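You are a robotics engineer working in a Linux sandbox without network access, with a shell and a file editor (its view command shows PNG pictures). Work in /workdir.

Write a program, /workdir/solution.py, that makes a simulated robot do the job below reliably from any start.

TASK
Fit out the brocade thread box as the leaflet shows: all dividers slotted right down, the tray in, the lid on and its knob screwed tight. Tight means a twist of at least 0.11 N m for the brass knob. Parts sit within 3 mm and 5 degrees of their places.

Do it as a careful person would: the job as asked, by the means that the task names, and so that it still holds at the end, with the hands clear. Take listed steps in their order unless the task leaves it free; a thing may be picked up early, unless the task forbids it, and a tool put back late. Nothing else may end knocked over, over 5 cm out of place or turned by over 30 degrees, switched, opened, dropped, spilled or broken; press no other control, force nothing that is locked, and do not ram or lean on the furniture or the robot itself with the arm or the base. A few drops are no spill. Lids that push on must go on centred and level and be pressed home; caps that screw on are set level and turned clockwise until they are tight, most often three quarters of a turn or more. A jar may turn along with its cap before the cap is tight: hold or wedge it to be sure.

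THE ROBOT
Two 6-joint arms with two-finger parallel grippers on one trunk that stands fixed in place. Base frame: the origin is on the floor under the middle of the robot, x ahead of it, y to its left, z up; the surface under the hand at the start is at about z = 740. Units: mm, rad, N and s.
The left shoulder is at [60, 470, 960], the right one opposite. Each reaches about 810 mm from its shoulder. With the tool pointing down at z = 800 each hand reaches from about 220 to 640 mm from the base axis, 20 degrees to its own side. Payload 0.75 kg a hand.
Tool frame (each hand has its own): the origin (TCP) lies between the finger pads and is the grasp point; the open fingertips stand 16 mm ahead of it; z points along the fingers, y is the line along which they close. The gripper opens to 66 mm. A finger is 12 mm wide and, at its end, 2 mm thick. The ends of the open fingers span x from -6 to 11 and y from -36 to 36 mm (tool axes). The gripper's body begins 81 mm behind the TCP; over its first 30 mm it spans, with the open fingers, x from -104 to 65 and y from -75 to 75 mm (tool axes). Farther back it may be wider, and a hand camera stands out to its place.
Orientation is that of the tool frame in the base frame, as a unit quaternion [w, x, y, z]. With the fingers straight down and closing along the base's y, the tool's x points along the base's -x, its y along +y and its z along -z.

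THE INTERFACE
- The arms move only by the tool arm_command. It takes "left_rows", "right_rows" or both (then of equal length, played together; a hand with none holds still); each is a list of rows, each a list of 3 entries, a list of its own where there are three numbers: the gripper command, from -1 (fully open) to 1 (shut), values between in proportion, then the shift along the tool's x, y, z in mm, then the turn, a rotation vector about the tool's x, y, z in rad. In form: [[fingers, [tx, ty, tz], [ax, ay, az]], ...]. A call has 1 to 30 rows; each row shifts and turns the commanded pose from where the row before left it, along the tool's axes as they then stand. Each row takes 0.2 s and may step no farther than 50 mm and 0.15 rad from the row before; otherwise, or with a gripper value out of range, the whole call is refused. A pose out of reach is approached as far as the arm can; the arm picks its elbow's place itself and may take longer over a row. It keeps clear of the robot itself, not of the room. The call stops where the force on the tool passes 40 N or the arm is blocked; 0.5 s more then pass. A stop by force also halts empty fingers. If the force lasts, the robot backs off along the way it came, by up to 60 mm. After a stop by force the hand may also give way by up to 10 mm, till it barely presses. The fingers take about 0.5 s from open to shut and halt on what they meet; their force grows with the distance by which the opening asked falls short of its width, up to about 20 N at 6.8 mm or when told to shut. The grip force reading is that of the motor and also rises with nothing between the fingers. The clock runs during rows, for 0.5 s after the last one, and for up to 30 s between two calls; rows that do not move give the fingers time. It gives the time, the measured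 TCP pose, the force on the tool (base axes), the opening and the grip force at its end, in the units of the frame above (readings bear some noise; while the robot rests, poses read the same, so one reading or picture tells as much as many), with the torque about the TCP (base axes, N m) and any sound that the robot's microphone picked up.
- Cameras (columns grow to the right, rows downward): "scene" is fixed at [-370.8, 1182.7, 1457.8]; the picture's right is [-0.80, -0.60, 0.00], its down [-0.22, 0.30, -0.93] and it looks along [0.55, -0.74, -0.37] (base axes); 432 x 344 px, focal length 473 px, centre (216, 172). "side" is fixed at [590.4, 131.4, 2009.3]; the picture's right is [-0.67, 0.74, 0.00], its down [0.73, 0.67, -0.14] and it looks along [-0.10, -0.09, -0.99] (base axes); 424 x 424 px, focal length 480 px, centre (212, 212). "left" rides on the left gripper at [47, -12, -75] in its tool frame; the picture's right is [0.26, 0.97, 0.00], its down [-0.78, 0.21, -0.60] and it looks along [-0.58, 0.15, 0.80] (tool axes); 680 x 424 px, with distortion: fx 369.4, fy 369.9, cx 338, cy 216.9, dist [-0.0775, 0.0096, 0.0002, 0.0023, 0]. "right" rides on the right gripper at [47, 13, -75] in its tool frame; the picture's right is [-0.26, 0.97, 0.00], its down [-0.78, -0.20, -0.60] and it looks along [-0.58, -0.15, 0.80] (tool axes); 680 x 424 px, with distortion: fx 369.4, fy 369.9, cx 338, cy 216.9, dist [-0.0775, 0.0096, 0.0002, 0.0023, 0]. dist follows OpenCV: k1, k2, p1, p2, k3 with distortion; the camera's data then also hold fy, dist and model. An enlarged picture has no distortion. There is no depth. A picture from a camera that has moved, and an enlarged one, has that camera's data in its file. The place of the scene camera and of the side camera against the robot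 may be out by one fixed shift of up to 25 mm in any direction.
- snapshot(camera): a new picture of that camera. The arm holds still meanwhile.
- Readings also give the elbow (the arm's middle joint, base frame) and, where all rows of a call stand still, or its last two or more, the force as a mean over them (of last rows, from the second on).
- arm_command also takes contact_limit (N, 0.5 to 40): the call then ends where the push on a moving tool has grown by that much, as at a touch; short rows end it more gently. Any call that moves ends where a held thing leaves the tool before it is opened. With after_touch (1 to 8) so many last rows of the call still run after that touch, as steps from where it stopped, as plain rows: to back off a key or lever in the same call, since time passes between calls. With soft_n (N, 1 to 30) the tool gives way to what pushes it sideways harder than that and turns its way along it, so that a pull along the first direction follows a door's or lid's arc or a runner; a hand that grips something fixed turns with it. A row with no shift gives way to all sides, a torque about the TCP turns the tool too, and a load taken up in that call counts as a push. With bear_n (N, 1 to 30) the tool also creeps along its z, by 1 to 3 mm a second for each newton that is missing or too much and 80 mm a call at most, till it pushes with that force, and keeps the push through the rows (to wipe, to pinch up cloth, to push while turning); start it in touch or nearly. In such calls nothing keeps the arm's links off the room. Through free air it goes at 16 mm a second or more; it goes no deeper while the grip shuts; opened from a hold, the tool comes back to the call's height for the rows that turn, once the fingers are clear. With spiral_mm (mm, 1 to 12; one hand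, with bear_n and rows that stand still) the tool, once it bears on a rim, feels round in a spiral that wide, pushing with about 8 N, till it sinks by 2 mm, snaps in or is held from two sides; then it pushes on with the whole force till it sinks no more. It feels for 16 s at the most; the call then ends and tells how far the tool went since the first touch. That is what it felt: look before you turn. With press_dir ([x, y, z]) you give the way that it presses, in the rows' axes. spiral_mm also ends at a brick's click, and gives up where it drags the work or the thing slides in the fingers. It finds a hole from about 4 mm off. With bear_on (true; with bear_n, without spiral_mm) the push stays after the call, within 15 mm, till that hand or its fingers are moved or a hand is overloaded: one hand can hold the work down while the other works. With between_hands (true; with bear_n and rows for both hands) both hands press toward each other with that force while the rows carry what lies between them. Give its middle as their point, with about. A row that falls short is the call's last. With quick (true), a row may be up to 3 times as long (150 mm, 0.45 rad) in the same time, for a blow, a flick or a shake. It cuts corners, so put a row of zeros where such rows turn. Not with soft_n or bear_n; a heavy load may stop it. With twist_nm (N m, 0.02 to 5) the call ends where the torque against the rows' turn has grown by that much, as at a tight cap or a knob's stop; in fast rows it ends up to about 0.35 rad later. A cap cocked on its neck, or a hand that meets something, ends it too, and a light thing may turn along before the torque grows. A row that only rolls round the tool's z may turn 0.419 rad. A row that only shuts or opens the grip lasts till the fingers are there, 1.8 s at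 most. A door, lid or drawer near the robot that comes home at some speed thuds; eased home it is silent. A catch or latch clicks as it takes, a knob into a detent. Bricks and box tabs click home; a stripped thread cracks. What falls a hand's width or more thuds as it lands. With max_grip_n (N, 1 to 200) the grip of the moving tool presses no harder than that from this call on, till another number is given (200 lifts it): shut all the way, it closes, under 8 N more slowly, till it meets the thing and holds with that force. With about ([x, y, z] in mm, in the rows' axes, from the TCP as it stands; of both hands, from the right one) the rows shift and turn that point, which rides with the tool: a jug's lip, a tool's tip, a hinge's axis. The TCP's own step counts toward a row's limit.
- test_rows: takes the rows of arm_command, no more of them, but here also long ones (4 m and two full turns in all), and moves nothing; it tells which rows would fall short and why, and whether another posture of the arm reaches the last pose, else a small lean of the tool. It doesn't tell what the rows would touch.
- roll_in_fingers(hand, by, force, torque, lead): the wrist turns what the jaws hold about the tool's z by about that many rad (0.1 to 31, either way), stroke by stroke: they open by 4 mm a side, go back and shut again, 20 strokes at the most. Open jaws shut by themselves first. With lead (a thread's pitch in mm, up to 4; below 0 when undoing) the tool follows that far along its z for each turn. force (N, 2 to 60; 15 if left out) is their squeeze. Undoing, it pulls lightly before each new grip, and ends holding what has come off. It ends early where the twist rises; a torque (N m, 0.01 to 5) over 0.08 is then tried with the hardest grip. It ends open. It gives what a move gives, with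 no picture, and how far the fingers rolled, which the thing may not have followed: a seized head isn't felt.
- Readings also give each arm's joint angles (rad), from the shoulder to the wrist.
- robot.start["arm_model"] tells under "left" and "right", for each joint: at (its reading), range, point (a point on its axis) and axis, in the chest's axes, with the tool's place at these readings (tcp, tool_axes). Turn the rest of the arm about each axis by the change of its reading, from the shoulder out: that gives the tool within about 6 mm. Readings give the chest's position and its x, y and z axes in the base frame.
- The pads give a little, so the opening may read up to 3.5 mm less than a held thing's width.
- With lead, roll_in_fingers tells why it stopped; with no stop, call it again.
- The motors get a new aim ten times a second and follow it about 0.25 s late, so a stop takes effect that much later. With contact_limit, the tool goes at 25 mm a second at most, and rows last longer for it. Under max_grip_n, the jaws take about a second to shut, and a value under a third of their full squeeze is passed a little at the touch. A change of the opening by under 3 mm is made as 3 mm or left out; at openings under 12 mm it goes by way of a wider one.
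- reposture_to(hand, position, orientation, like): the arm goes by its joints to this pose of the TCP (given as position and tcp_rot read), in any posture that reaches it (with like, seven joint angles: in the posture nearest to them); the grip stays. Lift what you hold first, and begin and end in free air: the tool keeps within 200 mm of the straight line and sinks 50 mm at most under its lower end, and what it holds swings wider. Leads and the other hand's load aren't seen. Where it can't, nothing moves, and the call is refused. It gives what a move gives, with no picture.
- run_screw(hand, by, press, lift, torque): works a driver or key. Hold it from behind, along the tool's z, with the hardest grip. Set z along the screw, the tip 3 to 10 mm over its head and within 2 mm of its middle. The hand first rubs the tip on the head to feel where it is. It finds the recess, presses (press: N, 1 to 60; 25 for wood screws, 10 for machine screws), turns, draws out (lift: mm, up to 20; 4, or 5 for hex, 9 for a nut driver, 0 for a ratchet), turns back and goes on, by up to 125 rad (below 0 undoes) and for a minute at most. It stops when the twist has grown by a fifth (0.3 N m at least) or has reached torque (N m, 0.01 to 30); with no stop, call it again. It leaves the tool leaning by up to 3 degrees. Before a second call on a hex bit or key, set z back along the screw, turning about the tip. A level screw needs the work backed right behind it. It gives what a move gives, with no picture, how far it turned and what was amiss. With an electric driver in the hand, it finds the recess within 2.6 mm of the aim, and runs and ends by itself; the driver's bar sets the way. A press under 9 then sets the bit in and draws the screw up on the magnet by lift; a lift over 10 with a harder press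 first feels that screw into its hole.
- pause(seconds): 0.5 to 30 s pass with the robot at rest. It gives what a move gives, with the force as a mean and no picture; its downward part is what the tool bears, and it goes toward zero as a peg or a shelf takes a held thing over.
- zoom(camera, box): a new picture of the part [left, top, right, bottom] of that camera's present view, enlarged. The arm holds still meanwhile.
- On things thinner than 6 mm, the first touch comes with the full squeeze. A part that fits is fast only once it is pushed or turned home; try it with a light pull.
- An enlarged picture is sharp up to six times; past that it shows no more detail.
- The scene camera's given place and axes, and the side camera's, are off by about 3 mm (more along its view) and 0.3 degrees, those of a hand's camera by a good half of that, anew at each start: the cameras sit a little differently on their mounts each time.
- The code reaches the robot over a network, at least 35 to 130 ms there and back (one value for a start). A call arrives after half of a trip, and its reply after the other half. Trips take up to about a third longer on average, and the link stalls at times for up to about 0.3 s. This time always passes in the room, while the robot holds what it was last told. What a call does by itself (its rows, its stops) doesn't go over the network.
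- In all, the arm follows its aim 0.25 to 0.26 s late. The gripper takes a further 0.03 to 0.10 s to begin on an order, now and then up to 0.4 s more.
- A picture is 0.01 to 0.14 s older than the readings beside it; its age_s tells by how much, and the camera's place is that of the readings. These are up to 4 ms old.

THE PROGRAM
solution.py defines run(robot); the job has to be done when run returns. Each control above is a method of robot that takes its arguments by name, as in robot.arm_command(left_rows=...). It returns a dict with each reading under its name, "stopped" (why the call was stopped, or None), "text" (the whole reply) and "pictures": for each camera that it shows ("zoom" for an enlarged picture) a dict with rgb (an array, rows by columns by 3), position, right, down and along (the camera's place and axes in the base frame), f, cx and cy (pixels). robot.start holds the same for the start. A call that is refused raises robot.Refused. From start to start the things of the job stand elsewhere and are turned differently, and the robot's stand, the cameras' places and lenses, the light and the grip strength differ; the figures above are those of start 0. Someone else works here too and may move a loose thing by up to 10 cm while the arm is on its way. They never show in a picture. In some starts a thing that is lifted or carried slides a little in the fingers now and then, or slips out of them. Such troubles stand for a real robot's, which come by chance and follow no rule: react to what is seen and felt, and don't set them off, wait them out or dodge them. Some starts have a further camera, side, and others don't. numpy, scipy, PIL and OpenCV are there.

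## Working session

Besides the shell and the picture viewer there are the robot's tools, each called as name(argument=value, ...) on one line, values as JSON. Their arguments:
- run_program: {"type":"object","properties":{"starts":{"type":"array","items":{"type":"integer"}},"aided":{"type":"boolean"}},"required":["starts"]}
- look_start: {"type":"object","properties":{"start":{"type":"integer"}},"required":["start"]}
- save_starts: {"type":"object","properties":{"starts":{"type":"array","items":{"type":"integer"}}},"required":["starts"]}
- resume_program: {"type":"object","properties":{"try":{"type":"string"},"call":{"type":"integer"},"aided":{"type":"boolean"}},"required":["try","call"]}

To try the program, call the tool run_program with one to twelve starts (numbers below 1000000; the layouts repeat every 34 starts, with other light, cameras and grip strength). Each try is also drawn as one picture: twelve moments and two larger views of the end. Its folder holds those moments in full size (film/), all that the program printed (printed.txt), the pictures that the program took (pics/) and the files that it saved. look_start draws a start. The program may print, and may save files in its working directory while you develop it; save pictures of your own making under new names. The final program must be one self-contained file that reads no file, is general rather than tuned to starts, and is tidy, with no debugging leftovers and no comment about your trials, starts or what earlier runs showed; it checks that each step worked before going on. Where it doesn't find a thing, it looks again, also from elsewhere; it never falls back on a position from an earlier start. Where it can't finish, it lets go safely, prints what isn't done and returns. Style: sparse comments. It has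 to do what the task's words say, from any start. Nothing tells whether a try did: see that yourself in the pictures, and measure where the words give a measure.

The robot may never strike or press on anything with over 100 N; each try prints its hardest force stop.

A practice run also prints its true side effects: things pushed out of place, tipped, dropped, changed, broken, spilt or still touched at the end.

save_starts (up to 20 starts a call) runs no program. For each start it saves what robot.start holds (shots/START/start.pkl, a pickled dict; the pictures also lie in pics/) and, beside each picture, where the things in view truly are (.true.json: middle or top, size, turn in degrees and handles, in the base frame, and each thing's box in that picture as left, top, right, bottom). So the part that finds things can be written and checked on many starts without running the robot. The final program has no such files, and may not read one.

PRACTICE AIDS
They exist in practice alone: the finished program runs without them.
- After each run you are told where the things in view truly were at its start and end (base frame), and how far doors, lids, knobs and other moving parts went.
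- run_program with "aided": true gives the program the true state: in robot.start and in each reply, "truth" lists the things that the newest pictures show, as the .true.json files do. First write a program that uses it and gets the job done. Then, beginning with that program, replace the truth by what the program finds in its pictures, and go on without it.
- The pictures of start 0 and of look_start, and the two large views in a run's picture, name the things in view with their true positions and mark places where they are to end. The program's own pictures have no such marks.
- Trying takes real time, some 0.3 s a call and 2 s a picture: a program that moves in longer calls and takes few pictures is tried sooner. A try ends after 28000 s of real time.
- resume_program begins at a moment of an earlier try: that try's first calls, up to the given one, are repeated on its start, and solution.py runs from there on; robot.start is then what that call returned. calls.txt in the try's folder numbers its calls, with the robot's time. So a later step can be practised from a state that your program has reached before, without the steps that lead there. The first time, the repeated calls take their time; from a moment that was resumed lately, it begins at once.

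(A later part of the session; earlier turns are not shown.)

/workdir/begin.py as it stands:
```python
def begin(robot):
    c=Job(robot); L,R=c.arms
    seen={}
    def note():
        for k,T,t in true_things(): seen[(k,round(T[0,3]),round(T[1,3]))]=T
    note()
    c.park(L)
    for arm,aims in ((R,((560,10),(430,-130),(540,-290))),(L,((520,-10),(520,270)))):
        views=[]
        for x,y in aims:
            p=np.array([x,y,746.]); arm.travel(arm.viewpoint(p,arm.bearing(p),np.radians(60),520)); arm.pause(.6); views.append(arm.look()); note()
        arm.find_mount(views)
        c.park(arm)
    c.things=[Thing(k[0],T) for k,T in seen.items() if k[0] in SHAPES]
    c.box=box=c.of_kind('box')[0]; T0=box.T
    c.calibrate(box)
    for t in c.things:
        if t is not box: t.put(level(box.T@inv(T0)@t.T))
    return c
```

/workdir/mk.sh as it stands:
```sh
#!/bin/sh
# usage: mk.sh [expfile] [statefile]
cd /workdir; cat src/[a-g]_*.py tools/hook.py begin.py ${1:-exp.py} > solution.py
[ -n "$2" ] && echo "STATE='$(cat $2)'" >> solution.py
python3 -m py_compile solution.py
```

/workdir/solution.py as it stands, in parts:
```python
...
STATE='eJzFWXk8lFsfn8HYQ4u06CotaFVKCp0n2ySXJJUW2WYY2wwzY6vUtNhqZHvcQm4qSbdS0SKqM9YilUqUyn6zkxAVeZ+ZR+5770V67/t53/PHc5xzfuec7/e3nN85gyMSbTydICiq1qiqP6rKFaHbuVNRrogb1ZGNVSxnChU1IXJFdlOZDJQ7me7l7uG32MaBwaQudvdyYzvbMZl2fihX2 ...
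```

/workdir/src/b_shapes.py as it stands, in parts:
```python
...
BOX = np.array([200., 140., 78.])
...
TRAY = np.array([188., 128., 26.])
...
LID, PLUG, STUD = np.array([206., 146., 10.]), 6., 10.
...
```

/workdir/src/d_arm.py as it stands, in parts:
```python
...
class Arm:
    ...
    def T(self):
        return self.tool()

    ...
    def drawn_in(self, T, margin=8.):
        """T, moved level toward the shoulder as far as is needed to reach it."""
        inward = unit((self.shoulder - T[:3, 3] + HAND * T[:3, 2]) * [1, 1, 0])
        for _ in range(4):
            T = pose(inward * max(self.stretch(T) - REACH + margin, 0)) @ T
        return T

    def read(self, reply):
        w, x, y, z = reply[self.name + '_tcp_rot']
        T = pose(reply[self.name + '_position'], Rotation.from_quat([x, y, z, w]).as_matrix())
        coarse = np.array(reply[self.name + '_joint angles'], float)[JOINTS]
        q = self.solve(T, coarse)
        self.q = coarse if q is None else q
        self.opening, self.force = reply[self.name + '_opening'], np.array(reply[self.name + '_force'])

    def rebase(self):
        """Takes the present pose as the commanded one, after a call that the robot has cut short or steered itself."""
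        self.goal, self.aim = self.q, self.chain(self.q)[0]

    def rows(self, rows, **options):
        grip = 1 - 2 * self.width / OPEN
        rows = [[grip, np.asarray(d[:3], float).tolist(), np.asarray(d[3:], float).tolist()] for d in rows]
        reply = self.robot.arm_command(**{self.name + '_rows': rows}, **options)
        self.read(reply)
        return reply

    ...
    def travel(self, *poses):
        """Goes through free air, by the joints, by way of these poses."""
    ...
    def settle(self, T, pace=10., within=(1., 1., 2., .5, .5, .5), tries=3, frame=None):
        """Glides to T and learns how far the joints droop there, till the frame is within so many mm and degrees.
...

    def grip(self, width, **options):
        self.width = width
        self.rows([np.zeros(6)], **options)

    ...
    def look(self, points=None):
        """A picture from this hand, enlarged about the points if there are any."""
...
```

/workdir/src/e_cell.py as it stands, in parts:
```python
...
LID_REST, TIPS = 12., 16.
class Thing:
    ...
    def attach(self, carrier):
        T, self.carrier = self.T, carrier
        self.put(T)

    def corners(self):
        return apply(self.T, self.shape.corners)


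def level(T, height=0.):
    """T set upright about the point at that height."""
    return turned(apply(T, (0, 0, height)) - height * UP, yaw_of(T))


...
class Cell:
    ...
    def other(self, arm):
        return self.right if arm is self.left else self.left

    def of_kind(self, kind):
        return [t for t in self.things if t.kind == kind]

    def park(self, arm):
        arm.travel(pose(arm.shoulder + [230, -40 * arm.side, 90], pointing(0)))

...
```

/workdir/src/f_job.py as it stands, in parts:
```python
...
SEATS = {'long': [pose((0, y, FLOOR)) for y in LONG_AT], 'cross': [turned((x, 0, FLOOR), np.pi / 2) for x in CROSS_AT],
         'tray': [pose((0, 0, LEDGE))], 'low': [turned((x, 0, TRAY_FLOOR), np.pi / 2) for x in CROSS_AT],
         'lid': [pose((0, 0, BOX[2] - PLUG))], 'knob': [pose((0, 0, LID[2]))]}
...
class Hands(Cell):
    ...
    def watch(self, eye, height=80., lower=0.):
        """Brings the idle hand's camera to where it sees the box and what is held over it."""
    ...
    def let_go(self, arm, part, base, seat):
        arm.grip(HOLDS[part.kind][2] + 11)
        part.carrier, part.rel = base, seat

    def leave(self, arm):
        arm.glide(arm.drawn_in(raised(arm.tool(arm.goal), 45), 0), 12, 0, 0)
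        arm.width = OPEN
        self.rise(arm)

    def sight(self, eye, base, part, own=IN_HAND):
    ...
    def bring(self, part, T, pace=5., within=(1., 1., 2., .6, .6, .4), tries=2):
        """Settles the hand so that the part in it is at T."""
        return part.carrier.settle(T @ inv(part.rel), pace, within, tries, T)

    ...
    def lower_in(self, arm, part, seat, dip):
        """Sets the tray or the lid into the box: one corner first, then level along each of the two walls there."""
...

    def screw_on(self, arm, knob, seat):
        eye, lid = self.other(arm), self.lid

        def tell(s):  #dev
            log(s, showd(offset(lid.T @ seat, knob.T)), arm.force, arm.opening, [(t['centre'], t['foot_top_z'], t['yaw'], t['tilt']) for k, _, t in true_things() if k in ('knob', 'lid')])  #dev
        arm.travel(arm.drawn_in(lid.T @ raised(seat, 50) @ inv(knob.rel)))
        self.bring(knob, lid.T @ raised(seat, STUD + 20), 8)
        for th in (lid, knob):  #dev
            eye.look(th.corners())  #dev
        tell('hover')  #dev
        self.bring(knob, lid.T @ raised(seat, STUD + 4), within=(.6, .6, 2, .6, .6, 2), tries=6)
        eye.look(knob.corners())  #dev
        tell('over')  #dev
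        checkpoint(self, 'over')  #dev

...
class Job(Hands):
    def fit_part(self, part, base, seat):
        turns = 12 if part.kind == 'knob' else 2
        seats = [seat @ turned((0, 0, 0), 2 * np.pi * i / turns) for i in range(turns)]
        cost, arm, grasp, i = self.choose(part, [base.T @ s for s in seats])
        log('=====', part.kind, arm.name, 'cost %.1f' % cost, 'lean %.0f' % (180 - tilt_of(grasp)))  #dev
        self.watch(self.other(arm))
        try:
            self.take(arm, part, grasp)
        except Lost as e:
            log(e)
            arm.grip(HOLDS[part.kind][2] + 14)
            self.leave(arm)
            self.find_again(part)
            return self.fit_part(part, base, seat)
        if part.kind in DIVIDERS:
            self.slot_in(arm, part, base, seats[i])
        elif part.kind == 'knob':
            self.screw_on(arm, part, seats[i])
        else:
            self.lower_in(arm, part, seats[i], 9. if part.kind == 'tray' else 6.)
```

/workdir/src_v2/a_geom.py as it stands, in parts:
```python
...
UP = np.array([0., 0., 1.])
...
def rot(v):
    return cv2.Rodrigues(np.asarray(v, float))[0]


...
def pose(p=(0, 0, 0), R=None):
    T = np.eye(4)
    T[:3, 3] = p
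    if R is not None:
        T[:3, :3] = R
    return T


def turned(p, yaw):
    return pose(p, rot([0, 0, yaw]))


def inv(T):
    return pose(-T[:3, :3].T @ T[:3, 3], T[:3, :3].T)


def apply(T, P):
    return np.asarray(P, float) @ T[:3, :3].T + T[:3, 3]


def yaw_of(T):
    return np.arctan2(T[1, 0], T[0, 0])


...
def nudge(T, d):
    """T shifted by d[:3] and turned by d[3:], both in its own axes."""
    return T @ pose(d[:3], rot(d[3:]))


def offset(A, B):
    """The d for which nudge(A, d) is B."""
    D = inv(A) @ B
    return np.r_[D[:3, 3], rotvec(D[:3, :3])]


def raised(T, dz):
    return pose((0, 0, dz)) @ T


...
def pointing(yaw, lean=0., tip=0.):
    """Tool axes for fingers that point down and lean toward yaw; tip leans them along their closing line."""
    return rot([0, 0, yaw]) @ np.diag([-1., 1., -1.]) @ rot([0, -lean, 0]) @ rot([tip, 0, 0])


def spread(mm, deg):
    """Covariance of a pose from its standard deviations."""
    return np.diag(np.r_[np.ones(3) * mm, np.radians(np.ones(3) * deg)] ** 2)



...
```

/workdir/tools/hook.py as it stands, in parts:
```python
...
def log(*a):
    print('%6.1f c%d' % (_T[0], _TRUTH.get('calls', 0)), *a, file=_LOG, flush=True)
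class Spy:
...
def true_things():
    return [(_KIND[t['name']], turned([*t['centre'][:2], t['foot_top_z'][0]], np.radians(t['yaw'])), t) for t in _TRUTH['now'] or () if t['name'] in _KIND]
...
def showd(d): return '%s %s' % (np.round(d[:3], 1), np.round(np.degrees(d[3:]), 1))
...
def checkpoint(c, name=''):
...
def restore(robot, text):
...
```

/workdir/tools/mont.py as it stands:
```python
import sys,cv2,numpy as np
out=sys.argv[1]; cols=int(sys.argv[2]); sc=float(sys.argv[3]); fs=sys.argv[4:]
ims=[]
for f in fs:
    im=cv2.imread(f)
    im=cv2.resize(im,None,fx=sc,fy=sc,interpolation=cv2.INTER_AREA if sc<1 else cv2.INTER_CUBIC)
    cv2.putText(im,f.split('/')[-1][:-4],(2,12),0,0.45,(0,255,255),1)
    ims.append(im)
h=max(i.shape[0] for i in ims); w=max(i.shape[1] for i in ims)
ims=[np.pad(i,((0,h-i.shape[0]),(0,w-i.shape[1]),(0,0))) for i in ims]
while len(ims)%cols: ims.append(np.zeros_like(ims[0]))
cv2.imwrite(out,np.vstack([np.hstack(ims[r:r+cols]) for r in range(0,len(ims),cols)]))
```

```bash
cd /workdir; python3 - <<'EOF'
import re
p='src/d_arm.py'; s=open(p).read()
s=s.replace('''    def grip(self, width, **options):''','''    def rub(self, force, shift=(0, 0, 0), rows=8):
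        """Bears straight down with that force while the tool is shifted."""
        R = self.aim[:3, :3]
        self.rows([np.r_[R.T @ shift / rows, 0, 0, 0]] * rows, bear_n=force, press_dir=(-R[2]).tolist())
        self.rebase()

    def grip(self, width, **options):''')
open(p,'w').write(s)
p='src/f_job.py'; s=open(p).read()
s=s.replace('''    def screw_on(self''','''    def put_lid(self, arm, lid, seat):
        """Rests the lid on the rim with one corner dipped in, and rubs it toward that corner and back till it drops."""
        eye, box = self.other(arm), self.box
        signs = np.sign(apply(inv(box.T), arm.shoulder)[:2])
        inward = np.r_[signs, 0]
        tilt = rot(np.r_[-signs[1] / TRAY[1], signs[0] / TRAY[0], 0] * 9)

        def tell(s):  #dev
            eye.look(np.vstack([box.corners(), lid.corners()]))  #dev
            log(s, showd(offset(box.T @ seat, lid.T)), arm.force, arm.opening, [(t['centre'], t['foot_top_z'], t['yaw'], t['tilt']) for k, _, t in true_things() if k in ('box', 'lid')])  #dev
        # The dark lid shows its edges only well clear of the dark box.
        high = arm.drawn_in(box.T @ raised(seat, 105) @ inv(lid.rel))
        arm.travel(high)
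        arm.settle(high, tries=1)
        self.sight(eye, box, lid)
        self.bring(lid, box.T @ pose(-4 * inward + (BOX[2] + 14) * UP, tilt @ seat[:3, :3]), 8, (1.2, 1.2, 2, .8, .8, .4), 4)
        tell('tilted')  #dev
        arm.rub(3.)
        tell('down')  #dev
        for step in (11, -13, 6):
            arm.rub(3., box.T[:3, :3] @ inward * step, 12)
            tell('rub')  #dev
        self.let_go(arm, lid, box, seat)
        self.leave(arm)
        self.park(arm)
        for eye in self.arms:
            self.watch(eye, 50, 18)
            self.sight(eye, box, lid, spread([1, 1, 3], [1.5, 1.5, .5]))
            log('corners', apply(lid.rel, lid.shape.corners[1::2])[:, 2] - BOX[2] - 4)  #dev
            lid.rel = seat

    def screw_on(self''')
s=s.replace('''        else:
            self.lower_in(arm, part, seats[i], 9. if part.kind == 'tray' else 6.)''','''        elif part.kind == 'lid':
            self.put_lid(arm, part, seats[i])
        else:
            self.lower_in(arm, part, seats[i], 9.)''')
open(p,'w').write(s)
EOF
cat > exp5.py <<'EOF'
def run(robot):
    c=restore(Spy(robot),STATE); L,R=c.arms; box=c.box; c.floor=745.3
    lid=c.lid=c.of_kind('lid')[0]
    c.fit_part(lid,box,SEATS['lid'][0])
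    checkpoint(c,'knob')
    c.fit_part(c.of_kind('knob')[0],lid,SEATS['knob'][0])
EOF
./mk.sh exp5.py runs/025_start28/state0401.b64
```

```text
(no output)
```

resume_program(try="025_start28", call=401, aided=true)

```text
start 28: the program ran to its end; ended at 926 s after 64 calls; force stops 0; side effects: tbox knob is still touched; picture: runs/027_start28/film.png
truly, at the start (base frame, mm): low divider middle [315.0, 350.0, 757.0], turned -90.0 degrees; cross divider middle [355.0, 350.0, 766.0], turned -90.0 degrees; low divider middle [395.0, 350.0, 757.0], turned -90.0 degrees; cross divider middle [435.0, 350.0, 766.0], turned -90.0 degrees; long divider middle [475.0, 350.0, 766.0], turned -90.0 degrees; low divider middle [515.0, 350.0, 757.0], turned -90.0 degrees; cross divider middle [555.0, 350.0, 766.0], turned -90.0 degrees; long divider middle [595.0, 350.0, 766.0], turned -90.0 degrees; lift-out tray middle [365.0, -170.0, 759.0], turned -87.0 degrees; brocade lid middle [545.0, -170.0, 768.0], turned -92.0 degrees; brass knob middle [286.0, 6.0, 755.0], turned -95.0 degrees; brocade thread box middle [475.0, 90.0, 785.0], turned -90.0 degrees; cartonnage board middle [455.0, 90.0, 749.0], turned -90.0 degrees
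truly, at the end (base frame, mm): lift-out tray middle [436.0, 38.0, 803.0], turned -89.0 degrees; brocade lid middle [436.0, 36.0, 828.0], turned -89.0 degrees; brass knob middle [437.0, 37.0, 850.0], turned -88.0 degrees; brocade thread box middle [437.0, 37.0, 785.0], turned -89.0 degrees; cartonnage board middle [456.0, 90.0, 749.0], turned -90.0 degrees; thread box leaflet middle [769.0, 12.0, 873.0], turned -91.0 degrees
```

```bash
cd /workdir; grep -v 'settle\|stopped' runs/027*/log.txt | sed 's/  */ /g; s/\.0,/,/g; s/\.0\]/]/g' | cut -c1-230
```

```text
 0.0 c401 ===== lid right cost 6.7 lean 18
 821.1 c406 fit v069 lid 0.66/91/122 [ 538.8 -181.4 760.2] yaw -91.8 tilt 0.4 step [ 4.5 -0.9 2.8] [0.4 0.1 1.3] true [546, -172] 758.0 -91.0 0
 824.8 c409 fit v070 lid 0.76/54/64 [ 541.2 -179.5 758. ] yaw -91.7 tilt 0.0 step [-0.9 0.6 0.7] [0. 0. 0.1] true [546, -172] 758.0 -91.0 0
 837.4 c414 at grasp [-1. 0.8 -0.7] [ 0.1 -0.4 -0.2]
 837.4 c415 fit v071 lid 0.00/0/0 [ 541.5 -179.2 757.3] yaw -91.7 tilt 0.0 step [0. 0. 0.] [0. 0. 0.] true [546, -172] 758.0 -91.0 0
 838.5 c416 shut 4.9 [-1. 0.5 -0.7] [ 0.1 -0.4 -0.2] [-0.1 -0.1 0.4]
 841.3 c417 lift 4.9 [3.3 1.3 3.3] [-0.1 0.7 0.3] [-1.1 0.1 -2.2]
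 848.0 c421 fit v072 box 0.89/244/250 [433.5 27.6 744.6] yaw -90.3 tilt 0.1 step [-1.6 0.2 -0.1] [ 0.1 0.3 -0.1] true [435, 32] 746.0 -89.0 0
 848.0 c421 fit v072 lid 0.67/71/96 [437.1 24. 921.3] yaw -90.6 tilt 0.8 step [0. 0.4 0.3] [0.7 0.6 0.3] true [438, 29] 920.0 -90.0 1
 852.8 c423 tilted [-3.5 3.7 18.1] [ 4.3 2.8 -0.2] [ 2.8 4.9 -1.4] 4.9 [([437, 35, 845], [825, 865], -89, 5), ([435, 32, 785], [746, 824], -89, 0)]
 855.0 c425 down [-5.4 5.9 7.6] [ 5.1 3.7 -0.2] [1.3 1.2 0.5] 4.9 [([439, 37, 835], [818, 851], -90, 3), ([435, 32, 785], [746, 824], -89, 0)]
 858.1 c427 rub [ 4.9 -2.5 0.7] [ 5. 3.6 -0.6] [5.8 8.4 0.9] 4.9 [([430, 27, 828], [818, 838], -90, 0), ([431, 28, 785], [746, 824], -90, 0)]
 861.2 c429 rub [-5.5 5.3 0.5] [ 4.9 3.4 -0.4] [-5.4 -7.6 1.9] 4.9 [([438, 37, 828], [818, 838], -89, 0), ([437, 36, 785], [746, 824], -89, 0)]
 864.2 c431 rub [-3.9 3.6 0.6] [ 5.1 3.8 -0.4] [4.7 7.9 3.3] 4.9 [([436, 35, 828], [818, 838], -89, 0), ([437, 36, 785], [746, 824], -89, 0)]
 877.6 c438 fit v078 box 0.73/87/101 [435.7 32.6 743.3] yaw -90.3 tilt 0.2 step [-5. 2.2 -1.3] [-0.2 -0.1 -0. ] true [437, 37] 746.0 -89.0 0
 877.6 c438 fit v078 lid 0.54/52/123 [435.3 32.1 816.2] yaw -90.6 tilt 0.4 step [ 0.5 -0.6 0.9] [-0.2 0.1 -0.3] true [436, 36] 818.0 -89.0 0
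 877.6 c438 corners [1.32 0.88 0.86 0.42]
 885.3 c441 fit v079 box 0.96/61/61 [435.7 31.2 744.5] yaw -89.9 tilt 0.1 step [1.4 0. 1.2] [0.1 0. 0.4] true [437, 37] 746.0 -89.0 0
 885.3 c441 fit v079 lid 0.57/53/129 [434.6 31.8 818. ] yaw -89.5 tilt 0.9 step [-0.6 -1.2 1.5] [-0.8 0.4 0.4] true [436, 36] 818.0 -89.0 0
 885.3 c441 corners [ 3.08 1.1 1.8 -0.17]
 885.3 c441 CHECKPOINT 441 knob
 885.3 c441 ===== knob left cost 13.5 lean 0
 894.0 c446 fit v080 knob 0.72/32/34 [284.7 8.1 748.9] yaw -97.7 tilt 0.2 step [-4.3 0. 3.5] [ 0.1 -0.2 -1.7] true [287, 6] 746.0 -95.0 0
 897.3 c449 fit v081 knob 0.66/26/34 [285.6 6.1 747.6] yaw -97.7 tilt 0.1 step [-0.2 -0.1 2.3] [-0. -0. -0.] true [287, 6] 746.0 -95.0 0
 907.1 c453 at grasp [-0.7 0.1 -1.2] [ 0. -0.1 -0. ]
 907.1 c454 fit v082 knob 0.00/0/0 [286.1 5.5 745.3] yaw -97.7 tilt 0.0 step [0. 0. 0.] [0. 0. 0.] true [287, 6] 746.0 -95.0 0
 908.2 c455 shut 25.1 [-0.8 0.1 -1.3] [ 0. -0.1 -0. ] [-1. 2.8 -0.5]
 910.7 c456 lift 25.1 [-1.6 0.3 -0.6] [-0. -0.2 -0.1] [ 0.2 -0.2 -1.9]
 920.3 c462 hover [ 0.5 0.4 34. ] [ 0.1 -0.3 -0. ] [-1. 0.6 -0.3] 25.1 [([436, 36, 828], [818, 838], -89, 0), ([437, 36, 870], [861, 879], -88, 0)]
 926.2 c465 over [-0.3 0.2 14.4] [-0. 0.1 0. ] [ 3. -3.4 0.2] 25.1 [([436, 36, 828], [818, 838], -89, 0), ([437, 37, 850], [841, 859], -88, 0)]
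 926.2 c465 CHECKPOINT 465 over
```

```bash
cd /workdir; python3 - <<'EOF'
p='src/d_arm.py'; s=open(p).read()
s=s.replace('''    def grip(self, width, **options):''','''    def roll(self, angle, rate=.4, **options):
        """Turns the tool about its own axis, clockwise for fingers that point down. Returns why it was stopped."""
        n = int(abs(angle) / rate) + 1
        stopped = self.rows([[0, 0, 0, 0, 0, angle / n]] * n, **options)['stopped']
        self.goal, self.aim = self.goal - np.eye(6)[5] * angle, nudge(self.aim, [0, 0, 0, 0, 0, angle])
        if stopped or 'bear_n' in options:
            self.rebase()
        return stopped

    def grip(self, width, **options):''')
s=s.replace('''        self.opening, self.force = reply[self.name + '_opening'], np.array(reply[self.name + '_force'])''','''        self.opening, self.force = reply[self.name + '_opening'], np.array(reply[self.name + '_force'])
        self.twist = reply[self.name + '_ft_torque'][2]''')
open(p,'w').write(s)
EOF
cat > exp4.py <<'EOF'
def run(robot):
    robot=Spy(robot); c=restore(robot,STATE); L,R=c.arms; lid=c.lid; knob=c.of_kind('knob')[0]; arm=knob.carrier; seat=SEATS['knob'][0]
    def tell(s,look=True):
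        if look: R.look(np.vstack([knob.corners(),lid.corners()]))
        log(s, np.round(apply(inv(lid.T),apply(arm.T,TIPS*UP))-10*UP,1),'q5 %.3f/%.3f'%(arm.q[5],arm.goal[5]), arm.force, arm.opening, 'tw',arm.twist, [(t['centre'], t['yaw'], t['tilt']) for k, _, t in true_things() if k in ('knob', 'lid')] if look else '')
    tell('start')
    arm.roll(arm.q[5]-2.8); tell('back')
    c.bring(knob,level(lid.T@raised(seat,STUD+4))@turned((0,0,0),yaw_of(knob.T)-yaw_of(lid.T)),within=(.7,.7,2,.6,.6,2),tries=5); tell('over')
    arm.rub(4.); tell('bear')
    arm.roll(5.6,.25,bear_n=4.); tell('first')
    centre=apply(knob.T,(0,0,0))
    arm.grip(36); tell('open'); knob.attach(None)
    arm.roll(arm.q[5]-2.8)
    T=level(pose((0,0,0))); T=pose(np.r_[centre[:2],lid.p[2]+10+7+TIPS],pointing(yaw_of(arm.T)+np.pi))
    arm.settle(T,5,(.7,.7,1.5,.5,.5,2),5); tell('settled')
    for i in range(12):
        arm.grip(0); tell('shut',False)
        st=arm.roll(5.6,.3,twist_nm=.06); tell('stroke %s'%st)
        if st: break
        arm.grip(36); arm.roll(arm.goal[5]-2.8)
    arm.grip(36); tell('open'); arm.roll(arm.goal[5]-1.); checkpoint(c,'snug')
EOF
./mk.sh exp4.py runs/027_start28/state0465.b64
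```

```text
(no output)
```

resume_program(try="027_start28", call=465, aided=true)

```text
start 28: the program crashed; ended at 926 s after 1 calls; force stops 0; side effects: tbox knob is still touched; picture: runs/028_start28/film.png
truly, at the start (base frame, mm): low divider middle [315.0, 350.0, 757.0], turned -90.0 degrees; cross divider middle [355.0, 350.0, 766.0], turned -90.0 degrees; low divider middle [395.0, 350.0, 757.0], turned -90.0 degrees; cross divider middle [435.0, 350.0, 766.0], turned -90.0 degrees; long divider middle [475.0, 350.0, 766.0], turned -90.0 degrees; low divider middle [515.0, 350.0, 757.0], turned -90.0 degrees; cross divider middle [555.0, 350.0, 766.0], turned -90.0 degrees; long divider middle [595.0, 350.0, 766.0], turned -90.0 degrees; lift-out tray middle [365.0, -170.0, 759.0], turned -87.0 degrees; brocade lid middle [545.0, -170.0, 768.0], turned -92.0 degrees; brass knob middle [286.0, 6.0, 755.0], turned -95.0 degrees; brocade thread box middle [475.0, 90.0, 785.0], turned -90.0 degrees; cartonnage board middle [455.0, 90.0, 749.0], turned -90.0 degrees
truly, at the end (base frame, mm): low divider middle [435.0, 84.0, 805.0], turned 1.0 degrees; low divider middle [436.0, 38.0, 804.0], turned 1.0 degrees; low divider middle [436.0, -9.0, 805.0], turned 1.0 degrees; lift-out tray middle [436.0, 38.0, 803.0], turned -89.0 degrees; brocade lid middle [436.0, 36.0, 828.0], turned -89.0 degrees; brass knob middle [437.0, 37.0, 850.0], turned -88.0 degrees; brocade thread box middle [437.0, 37.0, 785.0], turned -89.0 degrees; cartonnage board middle [456.0, 90.0, 749.0], turned -90.0 degrees; thread box leaflet middle [769.0, 12.0, 873.0], turned -91.0 degrees
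Traceback (most recent call last):
  File "solution.py", line 1358, in run
    tell('start')
    ~~~~^^^^^^^^^
  File "solution.py", line 1357, in tell
    log(s, np.round(apply(inv(lid.T),apply(arm.T,TIPS*UP))-10*UP,1),'q5 %.3f/%.3f'%(arm.q[5],arm.goal[5]), arm.force, arm.opening, 'tw',arm.twist, [(t['centre'], t['yaw'], t['tilt']) for k, _, t in true_things() if k in ('knob', 'lid')] if look else '')
                                                                                                                                        ^^^^^^^^^
AttributeError: 'Arm' object has no attribute 'twist'
```

```bash
cd /workdir; grep -v 'settle \|stopped in' runs/028*/log.txt | sed 's/  */ /g; s/\.0,/,/g; s/\.0\]/]/g' | cut -c1-230; cat runs/028*/printed.txt | tail
```

```text
  File "<frozen runpy>", line 88, in _run_code
  File "solution.py", line 1358, in run
    tell('start')
    ~~~~^^^^^^^^^
  File "solution.py", line 1357, in tell
    log(s, np.round(apply(inv(lid.T),apply(arm.T,TIPS*UP))-10*UP,1),'q5 %.3f/%.3f'%(arm.q[5],arm.goal[5]), arm.force, arm.opening, 'tw',arm.twist, [(t['centre'], t['yaw'], t['tilt']) for k, _, t in true_things() if k in ('knob', 'lid')] if look else '')
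                                                                                                                                        ^^^^^^^^^
AttributeError: 'Arm' object has no attribute 'twist'
```

```bash
cd /workdir; sed -i "s/    tell('start')/    arm.twist=0; tell('start')/" exp4.py; ./mk.sh exp4.py runs/027_start28/state0465.b64
```

```text
(no output)
```

resume_program(try="027_start28", call=465, aided=true)

```text
start 28: the program ran to its end; ended at 1017 s after 47 calls; force stops 0; side effects: none; picture: runs/029_start28/film.png
truly, at the start (base frame, mm): low divider middle [315.0, 350.0, 757.0], turned -90.0 degrees; cross divider middle [355.0, 350.0, 766.0], turned -90.0 degrees; low divider middle [395.0, 350.0, 757.0], turned -90.0 degrees; cross divider middle [435.0, 350.0, 766.0], turned -90.0 degrees; long divider middle [475.0, 350.0, 766.0], turned -90.0 degrees; low divider middle [515.0, 350.0, 757.0], turned -90.0 degrees; cross divider middle [555.0, 350.0, 766.0], turned -90.0 degrees; long divider middle [595.0, 350.0, 766.0], turned -90.0 degrees; lift-out tray middle [365.0, -170.0, 759.0], turned -87.0 degrees; brocade lid middle [545.0, -170.0, 768.0], turned -92.0 degrees; brass knob middle [286.0, 6.0, 755.0], turned -95.0 degrees; brocade thread box middle [475.0, 90.0, 785.0], turned -90.0 degrees; cartonnage board middle [455.0, 90.0, 749.0], turned -90.0 degrees
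truly, at the end (base frame, mm): brocade lid middle [438.0, 36.0, 828.0], turned -89.0 degrees; brass knob middle [438.0, 36.0, 838.0], turned 105.0 degrees; brocade thread box middle [439.0, 36.0, 785.0], turned -89.0 degrees; cartonnage board middle [457.0, 90.0, 749.0], turned -90.0 degrees; thread box leaflet middle [769.0, 12.0, 873.0], turned -91.0 degrees
```

```bash
cd /workdir; grep -v 'settle \|stopped in' runs/029*/log.txt | sed 's/  */ /g; s/\.0,/,/g; s/\.0\]/]/g' | cut -c1-230; cat runs/029*/printed.txt | tail
```

```text
 0.0 c466 start [ 0.4 0.6 21.7] q5 -0.243/-0.243 [ 3. -3.4 0.2] 25.1 tw 0 [([436, 36, 828], -89, 0), ([437, 37, 850], -88, 0)]
 928.6 c468 back [ 1. 0.9 21.2] q5 2.793/2.800 [ 3.1 -3.7 0.1] 25.1 tw 0.01 [([436, 36, 828], -89, 0), ([439, 34, 850], 87, 1)]
 933.8 c471 over [-0.8 -0.4 21.4] q5 2.796/2.794 [-4.5 3.6 -2.8] 25.1 tw 0.02 [([437, 35, 834], -89, 1), ([437, 36, 850], 87, 1)]
 936.1 c473 bear [ 0.7 0.1 18.2] q5 2.795/2.795 [-3.8 3.2 1.9] 25.1 tw 0.02 [([437, 34, 831], -88, 2), ([437, 34, 847], 87, 2)]
 941.3 c475 first [ 0. 0.4 13.7] q5 -2.800/-2.800 [-0.8 1.2 9.2] 25.1 tw 0.0 [([438, 36, 828], -89, 0), ([438, 36, 843], 128, 0)]
 942.4 c477 open [ 0.2 1. 11.6] q5 -2.804/-2.800 [-2. 2. 0.5] 36.1 tw -0.04 [([438, 36, 828], -89, 0), ([438, 36, 843], 128, 0)]
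 951.5 c481 settled [0.1 1.4 7.5] q5 2.779/2.786 [-1.5 1.8 -0.1] 36.1 tw 0.05 [([438, 36, 828], -89, 0), ([438, 36, 843], 128, 0)]
 952.5 c482 shut [0.3 1.2 7.4] q5 2.776/2.786 [ 3.6 -4. 4.4] 24.3 tw 0.02 
 957.8 c484 stroke None [0. 0.8 6.9] q5 -2.811/-2.814 [-1.2 2.2 -0.4] 24.3 tw 0.04 [([438, 36, 828], -89, 0), ([438, 36, 843], 168, 0)]
 963.4 c487 shut [1. 1.6 8.1] q5 2.790/2.800 [ 3. -2.5 5.2] 25.1 tw -0.03 
 970.5 c489 stroke None [0.1 1.7 7.1] q5 -2.797/-2.800 [ 0.2 -0.2 0.1] 25.1 tw 0.02 [([438, 36, 828], -90, 0), ([438, 36, 842], -152, 0)]
 976.0 c492 shut [-0.1 1.3 6. ] q5 2.790/2.800 [-4. 4.3 -0.7] 25.1 tw 0.01 
 980.7 c494 stroke None [0.2 1.1 7.4] q5 -2.804/-2.800 [-3.3 2.2 -2.2] 25.1 tw 0.03 [([438, 36, 831], -90, 0), ([438, 36, 844], -113, 0)]
 985.9 c497 shut [0.8 1.2 7.5] q5 2.794/2.800 [ 3.4 -4.1 3.4] 24.3 tw -0.01 
 993.9 c499 stroke None [0. 1.6 6.6] q5 -2.799/-2.800 [-2.4 1.6 0.2] 24.3 tw 0.02 [([438, 36, 828], -90, 0), ([438, 36, 840], -72, 0)]
 999.1 c502 shut [0.5 1.2 7.2] q5 2.794/2.800 [ 2.1 -2.3 2.8] 24.7 tw -0.02 
1003.5 c504 stroke None [0.2 2.2 7.4] q5 -2.798/-2.800 [ 1.9 -1.2 0.7] 24.7 tw 0.01 [([438, 36, 829], -90, 0), ([438, 36, 839], -33, 0)]
1008.7 c507 shut [0.4 1.9 8. ] q5 2.788/2.800 [ 3.6 -3. 6.3] 25.1 tw -0.01 
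1015.4 c511 open [0.7 1. 8.1] q5 -1.098/-1.108 [-1.2 0.1 -0.4] 36.1 tw 0.0 [([438, 36, 828], -89, 0), ([438, 36, 838], 105, 0)]
1017.3 c512 CHECKPOINT 512 snug
```

```bash
cd /workdir; tail -8 runs/029*/log.txt | sed 's/  */ /g; s/\.0,/,/g; s/\.0\]/]/g' | cut -c1-400; tail -8 runs/029*/calls.txt | cut -c1-300; rm -f /tmp/m.png; python3 tools/mont.py /tmp/m.png 2 1 $(ls runs/029*/v*.jpg | tail -1) $(ls runs/029*/v*.jpg | head -5| tail -1)
```

```text
 993.9 c499 stroke None [0. 1.6 6.6] q5 -2.799/-2.800 [-2.4 1.6 0.2] 24.3 tw 0.02 [([438, 36, 828], -90, 0), ([438, 36, 840], -72, 0)]
 999.1 c502 shut [0.5 1.2 7.2] q5 2.794/2.800 [ 2.1 -2.3 2.8] 24.7 tw -0.02 
1003.5 c504 stroke None [0.2 2.2 7.4] q5 -2.798/-2.800 [ 1.9 -1.2 0.7] 24.7 tw 0.01 [([438, 36, 829], -90, 0), ([438, 36, 839], -33, 0)]
1008.7 c507 shut [0.4 1.9 8. ] q5 2.788/2.800 [ 3.6 -3. 6.3] 25.1 tw -0.01 
1014.4 c508 STOPPED arm_command stopped in row 14 (left hand): the torque grew by the amount asked; the commanded pose is now the measured one
1014.4 c509 stroke stopped in row 14 (left hand): the torque grew by the amount asked; the commanded pose is now the measured one [0. 1.7 8. ] q5 -1.108/-1.108 [ 0.9 -1.1 -0.5] 25.1 tw -0.05 [([439, 36, 829], -89, 0), ([439, 36, 839], 105, 0)]
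1015.4 c511 open [0.7 1. 8.1] q5 -1.098/-1.108 [-1.2 0.1 -0.4] 36.1 tw 0.0 [([438, 36, 828], -89, 0), ([438, 36, 838], 105, 0)]
1017.3 c512 CHECKPOINT 512 snug
505 1004.4 s arm_command
506 1007.7 s arm_command
507 1008.7 s arm_command
508 1014.4 s arm_command
509 1014.4 s zoom
510 1015.4 s arm_command
511 1015.5 s zoom
512 1017.3 s arm_command
```

View /tmp/m.png

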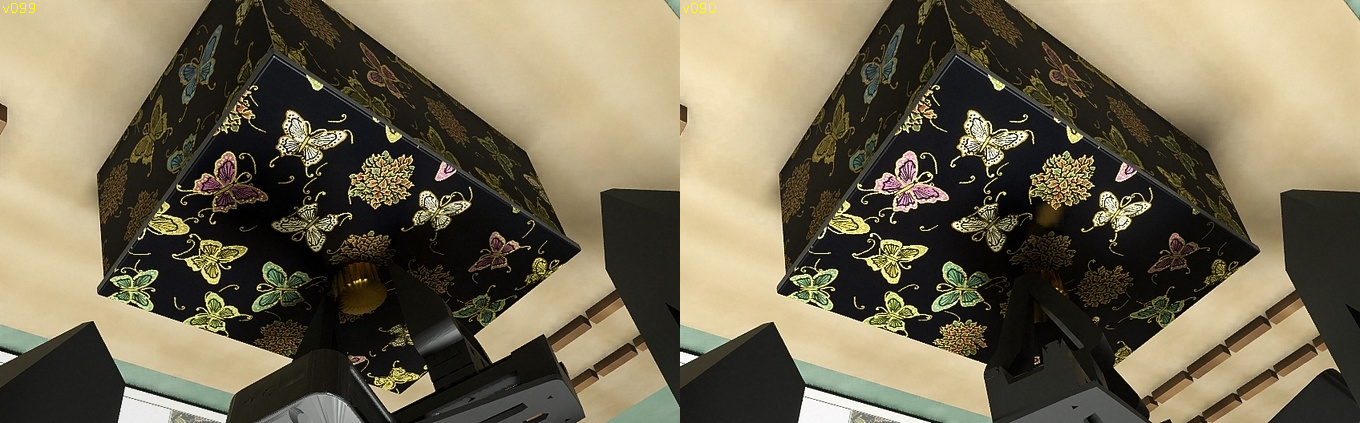

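```bash
cd /workdir; cat > exp4.py <<'EOF'
def run(robot):
    robot=Spy(robot); c=restore(robot,STATE); L,R=c.arms; lid=c.lid; knob=c.of_kind('knob')[0]; arm=L
    def tell(s,look=True):
        if look: R.look(np.vstack([knob.corners(),lid.corners()]))
        log(s, np.round(apply(inv(lid.T),apply(arm.T,TIPS*UP))-10*UP,1),'q5 %.3f/%.3f'%(arm.q[5],arm.goal[5]), arm.force, arm.opening, 'tw',arm.twist, [(t['centre'], t['yaw'], t['tilt']) for k, _, t in true_things() if k in ('knob', 'lid')] if look else '')
    arm.roll(arm.goal[5]-2.8); arm.grip(0); tell('shut'); log([t for k,_,t in true_things() if k=='knob'])
    for i in range(40):
        arm.roll(.05 if i<20 else .1); tell('step',i%4==3)
        if abs(arm.twist)>.5: break
    arm.grip(36); tell('open')
EOF
./mk.sh exp4.py runs/029_start28/state0512.b64
```

```text
(no output)
```

resume_program(try="029_start28", call=512, aided=true)

```text
start 28: the program ran to its end; ended at 1053 s after 55 calls; force stops 0; side effects: tbox knob is still touched; picture: runs/030_start28/film.png
truly, at the start (base frame, mm): low divider middle [315.0, 350.0, 757.0], turned -90.0 degrees; cross divider middle [355.0, 350.0, 766.0], turned -90.0 degrees; low divider middle [395.0, 350.0, 757.0], turned -90.0 degrees; cross divider middle [435.0, 350.0, 766.0], turned -90.0 degrees; long divider middle [475.0, 350.0, 766.0], turned -90.0 degrees; low divider middle [515.0, 350.0, 757.0], turned -90.0 degrees; cross divider middle [555.0, 350.0, 766.0], turned -90.0 degrees; long divider middle [595.0, 350.0, 766.0], turned -90.0 degrees; lift-out tray middle [365.0, -170.0, 759.0], turned -87.0 degrees; brocade lid middle [545.0, -170.0, 768.0], turned -92.0 degrees; brass knob middle [286.0, 6.0, 755.0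], turned -95.0 degrees; brocade thread box middle [475.0, 90.0, 785.0], turned -90.0 degrees; cartonnage board middle [455.0, 90.0, 749.0], turned -90.0 degrees
truly, at the end (base frame, mm): brocade lid middle [462.0, 40.0, 828.0], turned -96.0 degrees; brass knob middle [462.0, 40.0, 838.0], turned 79.0 degrees; brocade thread box middle [461.0, 40.0, 785.0], turned -96.0 degrees; cartonnage board middle [457.0, 90.0, 749.0], turned -90.0 degrees; thread box leaflet middle [769.0, 12.0, 873.0], turned -91.0 degrees
```

```bash
cd /workdir; grep -v 'settle \|stopped in' runs/030*/log.txt | sed 's/  */ /g; s/\.0,/,/g; s/\.0\]/]/g' | cut -c1-330; cat runs/030*/printed.txt | tail
```

```text
1019.8 c515 shut [0.5 1.2 7.3] q5 2.806/2.800 [ 3.4 -4.3 5. ] 24.7 tw -0.02 [([438, 36, 828], -89, 0), ([438, 36, 838], 105, 0)]
1019.8 c515 [{'name': 'brass knob', 'centre': [438, 36, 838], 'size': [26, 26, 18], 'yaw': 105, 'tilt': 0, 'foot_top_z': [829, 847]}]
1020.7 c516 step [0.6 1.2 7.3] q5 2.778/2.750 [ 3.5 -3.5 4.3] 24.7 tw 0.12 
1021.4 c517 step [0.6 1.2 7.3] q5 2.733/2.700 [ 2.5 -2.1 1.2] 24.7 tw 0.11 
1022.2 c518 step [0.6 1.2 7.3] q5 2.688/2.650 [ 1.8 -2.8 0.9] 24.7 tw 0.15 
1023.0 c520 step [0.6 1.2 7.3] q5 2.638/2.600 [ 2.4 -3.2 1.5] 24.7 tw 0.17 [([438, 35, 828], -89, 0), ([438, 35, 838], 95, 0)]
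1023.8 c521 step [0.6 1.3 7.3] q5 2.591/2.550 [ 1.9 -2.7 1.7] 24.7 tw 0.18 
1024.6 c522 step [0.7 1.4 7.3] q5 2.538/2.500 [ 2.4 -3.3 1.5] 24.7 tw 0.21 
1025.5 c523 step [0.7 1.4 7.3] q5 2.492/2.450 [ 2.5 -2.7 1.6] 24.7 tw 0.22 
1026.3 c525 step [0.6 1.6 7.3] q5 2.452/2.400 [ 0.4 -3.9 1.9] 24.7 tw 0.29 [([439, 35, 828], -90, 0), ([439, 35, 838], 86, 0)]
1027.2 c526 step [0.1 1.4 7.4] q5 2.395/2.350 [-4. 3.5 -1.1] 25.1 tw 0.23 
1027.9 c527 step [0.1 1.4 7.4] q5 2.340/2.300 [-0.9 0.2 0.3] 25.1 tw 0.21 
1028.7 c528 step [0.1 1.4 7.4] q5 2.285/2.250 [-1.8 2.2 -0.3] 25.1 tw 0.18 
1029.5 c530 step [0. 1.4 7.5] q5 2.237/2.200 [0.7 0. 0.1] 25.1 tw 0.13 [([438, 36, 828], -90, 0), ([438, 36, 838], 85, 0)]
1030.3 c531 step [0.2 1.4 7.5] q5 2.180/2.150 [ 0.1 -0.7 0.6] 25.1 tw 0.1 
1031.1 c532 step [0.2 1.4 7.5] q5 2.126/2.100 [ 0.9 -0.7 -0.8] 24.7 tw 0.09 
1031.9 c533 step [0.5 1.3 7.5] q5 2.080/2.050 [ 1.2 -2.1 1.4] 24.3 tw 0.06 
1032.6 c535 step [0.5 1.3 7.5] q5 2.037/2.000 [ 1.8 -1.1 0.7] 24.3 tw 0.17 [([438, 36, 828], -90, 0), ([438, 36, 838], 85, 0)]
1033.5 c536 step [0.5 1.3 7.4] q5 1.988/1.950 [ 3.5 -6. 2.8] 24.3 tw 0.2 
1034.2 c537 step [0.9 1.4 7.3] q5 1.952/1.900 [ 4.5 -6.2 2.8] 24.3 tw 0.29 
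1035.0 c538 step [1.1 1.1 7.1] q5 1.900/1.850 [ 3.7 -5.2 1.3] 24.7 tw 0.25 
1035.8 c540 step [0.4 1.2 8.5] q5 1.838/1.800 [-2. 0.7 -0.1] 24.7 tw 0.18 [([439, 37, 829], -93, 0), ([439, 37, 840], 82, 0)]
1036.6 c541 step [0.5 1.2 8.4] q5 1.738/1.700 [-0.4 -1.3 0.3] 24.7 tw 0.25 
1037.4 c542 step [1.1 0.4 8.6] q5 1.621/1.600 [ 0.5 -1.1 -0.1] 24.3 tw 0.02 
1038.2 c543 step [ 1.9 -1. 7.6] q5 1.528/1.500 [ 2. -2.4 0.3] 23.9 tw 0.07 
1038.9 c545 step [ 2.2 -2.1 7.3] q5 1.435/1.400 [-2.2 1.4 0. ] 23.9 tw 0.16 [([440, 37, 828], -96, 0), ([440, 37, 838], 79, 0)]
1039.8 c546 step [ 2.2 -2.7 7.6] q5 1.326/1.300 [-5.7 4.5 -0.3] 23.2 tw 0.1 
1040.6 c547 step [ 2.3 -2.7 8.3] q5 1.215/1.200 [-6.7 6.2 -0.6] 21.7 tw 0.0 
1041.3 c548 step [ 2.3 -2.9 8.8] q5 1.125/1.100 [-7. 6. -0.4] 20.9 tw 0.08 
1042.1 c550 step [ 2.6 -3. 9.1] q5 1.028/1.000 [-6.4 7.1 0. ] 20.5 tw 0.11 [([445, 37, 829], -97, 1), ([445, 37, 839], 79, 1)]
1043.5 c551 step [ 3. -2.7 8.4] q5 0.920/0.920 [ 3.7 -3.5 0. ] 0.0 tw -0.02 
1044.3 c552 step [ 3.8 -2.8 8.3] q5 0.822/0.820 [ 0.4 0.4 -0.6] 0.0 tw 0.0 
1045.0 c553 step [ 3.9 -2.8 8.3] q5 0.725/0.720 [-0.9 0. -0.6] 0.0 tw 0.01 
1045.8 c555 step [ 3.8 -2.9 8.3] q5 0.626/0.620 [-1.2 0.5 2.2] 0.0 tw 0.03 [([453, 36, 828], -96, 0), ([453, 36, 838], 80, 0)]
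1046.7 c556 step [ 3.5 -3.2 8.2] q5 0.523/0.520 [-1.4 0.9 0.6] 0.0 tw 0.02 
1047.4 c557 step [ 4.3 -2.8 10.5] q5 0.420/0.420 [-0.6 -0.2 -0.2] 0.0 tw 0.02 
1048.2 c558 step [ 4.3 -3.1 10.1] q5 0.317/0.320 [-2.2 2.1 -0.4] 0.0 tw 0.01 
1049.0 c560 step [ 4.1 -3.2 9.9] q5 0.226/0.220 [ 2.8 -3.8 5.5] 0.0 tw 0.02 [([454, 35, 828], -96, 0), ([454, 35, 838], 80, 0)]
1049.8 c561 step [ 4.1 -3.2 9.9] q5 0.122/0.120 [ 0.3 -0.9 2.5] 0.0 tw 0.02 
1050.6 c562 step [ 4.1 -3.2 9.8] q5 0.030/0.020 [-0.2 0. 1.3] 0.0 tw 0.06 
1051.4 c563 step [ 4. -3.7 9.6] q5 -0.083/-0.080 [-3.4 4.2 -0.8] 0.0 tw -0.01 
1052.1 c565 step [ 3.8 -3.6 8.7] q5 -0.179/-0.180 [ 2.3 -3.1 0.6] 0.0 tw 0.04 [([454, 35, 828], -96, 0), ([454, 35, 838], 80, 0)]
1053.2 c567 open [ 9.6 -10.1 9.7] q5 -0.178/-0.180 [-3.9 0.2 4. ] 35.3 tw -0.01 [([462, 40, 828], -96, 0), ([462, 40, 838], 79, 0)]
```

```bash
cd /workdir; cat exp2.py exp3.py tools/lay.py; python3 tools/lay.py | cut -c1-200; ls runs; ls shots/0 shots/0/pics; ls /tmp/*.py 2>/dev/null
```

```text
def run(robot):
    robot=Spy(robot); c=Job(robot); out=[]
    rng=np.random.default_rng(1)
    for arm in c.arms:
        for p,yaw,lean in (((440,-20*arm.side,880),-arm.side*np.pi/2,24),((430,40*arm.side,880),0,12)):
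            T=pinch(p,yaw,lean); log(arm.name,arm.stretch(T)); 
            T=arm.drawn_in(T,12); arm.travel(T); q0=arm.joints(T)
            def go(path,tag):
                arm.follow(path); out.append((arm.name,lean,tag,np.array(path[-1]),arm.q.copy(),arm.chain(arm.q)[1]))
            pat=np.array([1,1,-1,1,1,1.])
            for s in (-30,30,36,30,20,10,0,-10,-20,-30,-36,-30,-20,-10,0,10,20,30,32,34,35,36):
                go([q0+pat*s*1e-3]*3,'stair')
            for name,sizes in (('S1',np.linspace(1.2,.7,8)),('S2',np.linspace(1.8,.4,20))):
                for i in range(9):
                    q=arm.joints(pose(rng.uniform(-5,5,3))@T,q0)
                    go([q]+[q+FRICTION*s*(-1)**(k//2) for k,s in enumerate(sizes)]+[q],name)
        c.park(arm)
    _pk.dump(out,open('fr.pkl','wb'))
def run(robot):
    c=begin(Spy(robot)); L,R=c.arms; box=c.box
    lid=c.of_kind('lid')[0]; knob=c.of_kind('knob')[0]
    cost,arm,G,i=c.choose(lid,[lid.T]); log('lid',cost,arm.name,180-tilt_of(G))
    c.watch(L); c.take(arm,lid,G)
    arm.travel(arm.drawn_in(pose((-60,130,220))@arm.T)); arm.pause(.6)
    L.look(lid.corners())
    for az,el in ((-60,5),(-40,-5),(-70,-12)):
        try:
            L.travel(L.viewpoint(lid.p,np.radians(az),np.radians(el),330)); L.pause(.6); v=L.look(); 
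            L.look(lid.corners()); k=np.argmin(np.linalg.norm(lid.corners()-L.T[:3,3],axis=1)); L.look(lid.corners()[k:k+1])
        except Trouble as e: log(e)
    _pk.dump(lid.T,open('lid.pkl','wb'))
import json,glob,numpy as np
def layout(k):
    th={}
    for f in sorted(glob.glob(f'/workdir/shots/{k}/pics/*.true.json')):
        for t in json.load(open(f))['things']: th[(t['name'],tuple(t['centre']))]=t
    return list(th.values())
if __name__=='__main__':
    for k in range(34):
        L=layout(k); o=str(k)
        for t in L:
            if 'divider' in t['name'] or 'board' in t['name']: continue
            o+=f" | {t['name'].split()[-1]} {t['centre'][0]:.0f},{t['centre'][1]:.0f},{t['foot_top_z'][0]:.0f} {t['yaw']:.0f}"
        print(o)
0 | tray 394,-393,746 -68 | lid 595,-320,758 -92 | knob 336,-106,746 -170 | box 525,-60,746 -90
1 | tray 465,-220,746 -87 | lid 645,-220,758 -92 | knob 414,-85,746 132 | box 575,40,746 -90
2 | tray 519,-245,746 -102 | lid 695,-170,758 -92 | knob 416,-33,746 21 | box 625,90,746 -90
3 | tray 422,-227,746 80 | lid 595,-270,758 -92 | knob 341,-65,746 -89 | box 525,-10,746 -90
4 | tray 415,-270,746 -87 | lid 595,-270,758 -92 | knob 335,-95,746 -24 | box 525,-10,746 -90
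5 | tray 515,-220,746 -87 | lid 695,-220,758 -92 | knob 466,-52,746 -17
6 | tray 457,-317,746 81 | lid 645,-220,758 -92 | knob 380,1,746 113 | box 575,40,746 -90
7 | tray 352,-357,746 72 | lid 545,-270,758 -92 | knob 275,-155,746 -25 | box 475,-10,746 -90
8 | tray 465,-320,746 -87 | lid 645,-320,758 -92 | knob 371,-111,746 158 | box 575,-60,746 -90
9 | tray 352,-239,746 -106 | lid 545,-220,758 -92 | knob 322,-47,746 -151 | box 475,40,746 -90 | leaflet 774,58,740 -92
10 | tray 336,-271,746 -102 | lid 545,-270,758 -92 | knob 314,-63,746 37 | box 475,-10,746 -90
11 | tray 407,-208,746 77 | lid 595,-220,758 -92 | knob 334,-16,746 -25 | box 525,40,746 -90
12 | tray 389,-263,746 112 | lid 595,-220,758 -92 | knob 349,-36,746 112 | box 525,40,746 -90
13 | tray 505,-284,746 -113 | lid 695,-220,758 -92 | knob 425,10,746 -135 | box 625,40,746 -90
14 | tray 492,-235,746 88 | lid 695,-220,758 -92 | knob 459,-69,746 -18 | box 625,40,746 -90
15 | tray 495,-316,746 90 | lid 695,-220,758 -92 | knob 453,-65,746 70 | box 625,40,746 -90
16 | tray 448,-307,746 66 | lid 645,-270,758 -92 | knob 402,-36,746 -104 | box 575,-10,746 -90
17 | tray 451,-165,746 -176 | lid 645,-170,758 -92 | knob 393,8,746 88 | box 575,90,746 -90
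18 | tray 401,-206,746 76 | lid 595,-220,758 -92 | knob 358,-42,746 -19 | box 525,40,746 -90
19 | tray 402,-247,746 -10 | lid 595,-220,758 -92 | knob 363,-25,746 -70 | box 525,40,746 -90
20 | tray 465,-170,746 -87 | lid 645,-170,758 -92 | knob 414,-1,746 -144 | box 575,90,746 -90
21 | tray 465,-320,746 -87 | lid 645,-320,758 -92 | knob 392,-135,746 150 | box 575,-60,746 -90
22 | tray 446,-261,746 99 | lid 645,-220,758 -92 | knob 408,-35,746 -90 | box 575,40,746 -90
23 | tray 333,-301,746 -87 | lid 545,-270,758 -92 | knob 310,-74,746 2 | box 475,-10,746 -90
24 | tray 415,-270,746 -87 | lid 595,-270,758 -92 | knob 355,-93,746 47 | box 525,-10,746 -90
25 | tray 515,-220,746 -87 | lid 695,-220,758 -92 | knob 453,25,746 -99
26 | tray 465,-220,746 -87 | lid 645,-220,758 -92 | knob 378,-80,746 72 | box 575,40,746 -90
27 | tray 365,-270,746 -87 | lid 545,-270,758 -92 | knob 297,-133,746 142 | box 475,-10,746 -90
28 | tray 365,-170,746 -87 | lid 545,-170,758 -92 | knob 286,6,746 -95 | box 475,90,746 -90
29 | tray 415,-370,746 -87 | lid 595,-370,758 -92 | knob 371,-228,746 -2 | box 525,-110,746 -90
30 | tray 398,-361,746 103 | lid 595,-270,758 -92 | knob 334,-128,746 92 | box 525,-10,746 -90
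31 | tray 415,-270,746 -87 | lid 595,-270,758 -92 | knob 362,-100,746 83 | box 525,-10,746 -90
32 | tray 487,-277,746 77 | lid 695,-220,758 -92 | knob 452,-20,746 140 | box 625,40,746 -90
33 | tray 349,-290,746 -69 | lid 545,-270,758 -92 | knob 301,-143,746 19 | box 475,-10,746 -90
003_start1
004_start28
005_start28
006_start28
007_start1
007_start4
007_start9
008_start28
009_start28
010_start28
010_start4
011_start5
012_start29
012_start5
013_start5
014_start5
015_start5
016_start28
017_start28
018_start28
019_start2
019_start28
020_start28
021_start28
022_start28
023_start28
024_start28
025_start28
026_start28
027_start28
028_start28
029_start28
030_start28
shots/0:
pics
start.pkl

shots/0/pics:
000_left.json
000_left.png
000_left.true.json
000_right.json
000_right.png
000_right.true.json
000_scene.json
000_scene.png
000_scene.true.json
000_side.json
000_side.png
000_side.true.json
/tmp/an.py
/tmp/k.py
/tmp/r.py
/tmp/t.py
/tmp/t1.py
/tmp/t2.py
/tmp/t3.py
/tmp/t4.py
/tmp/t5.py
```

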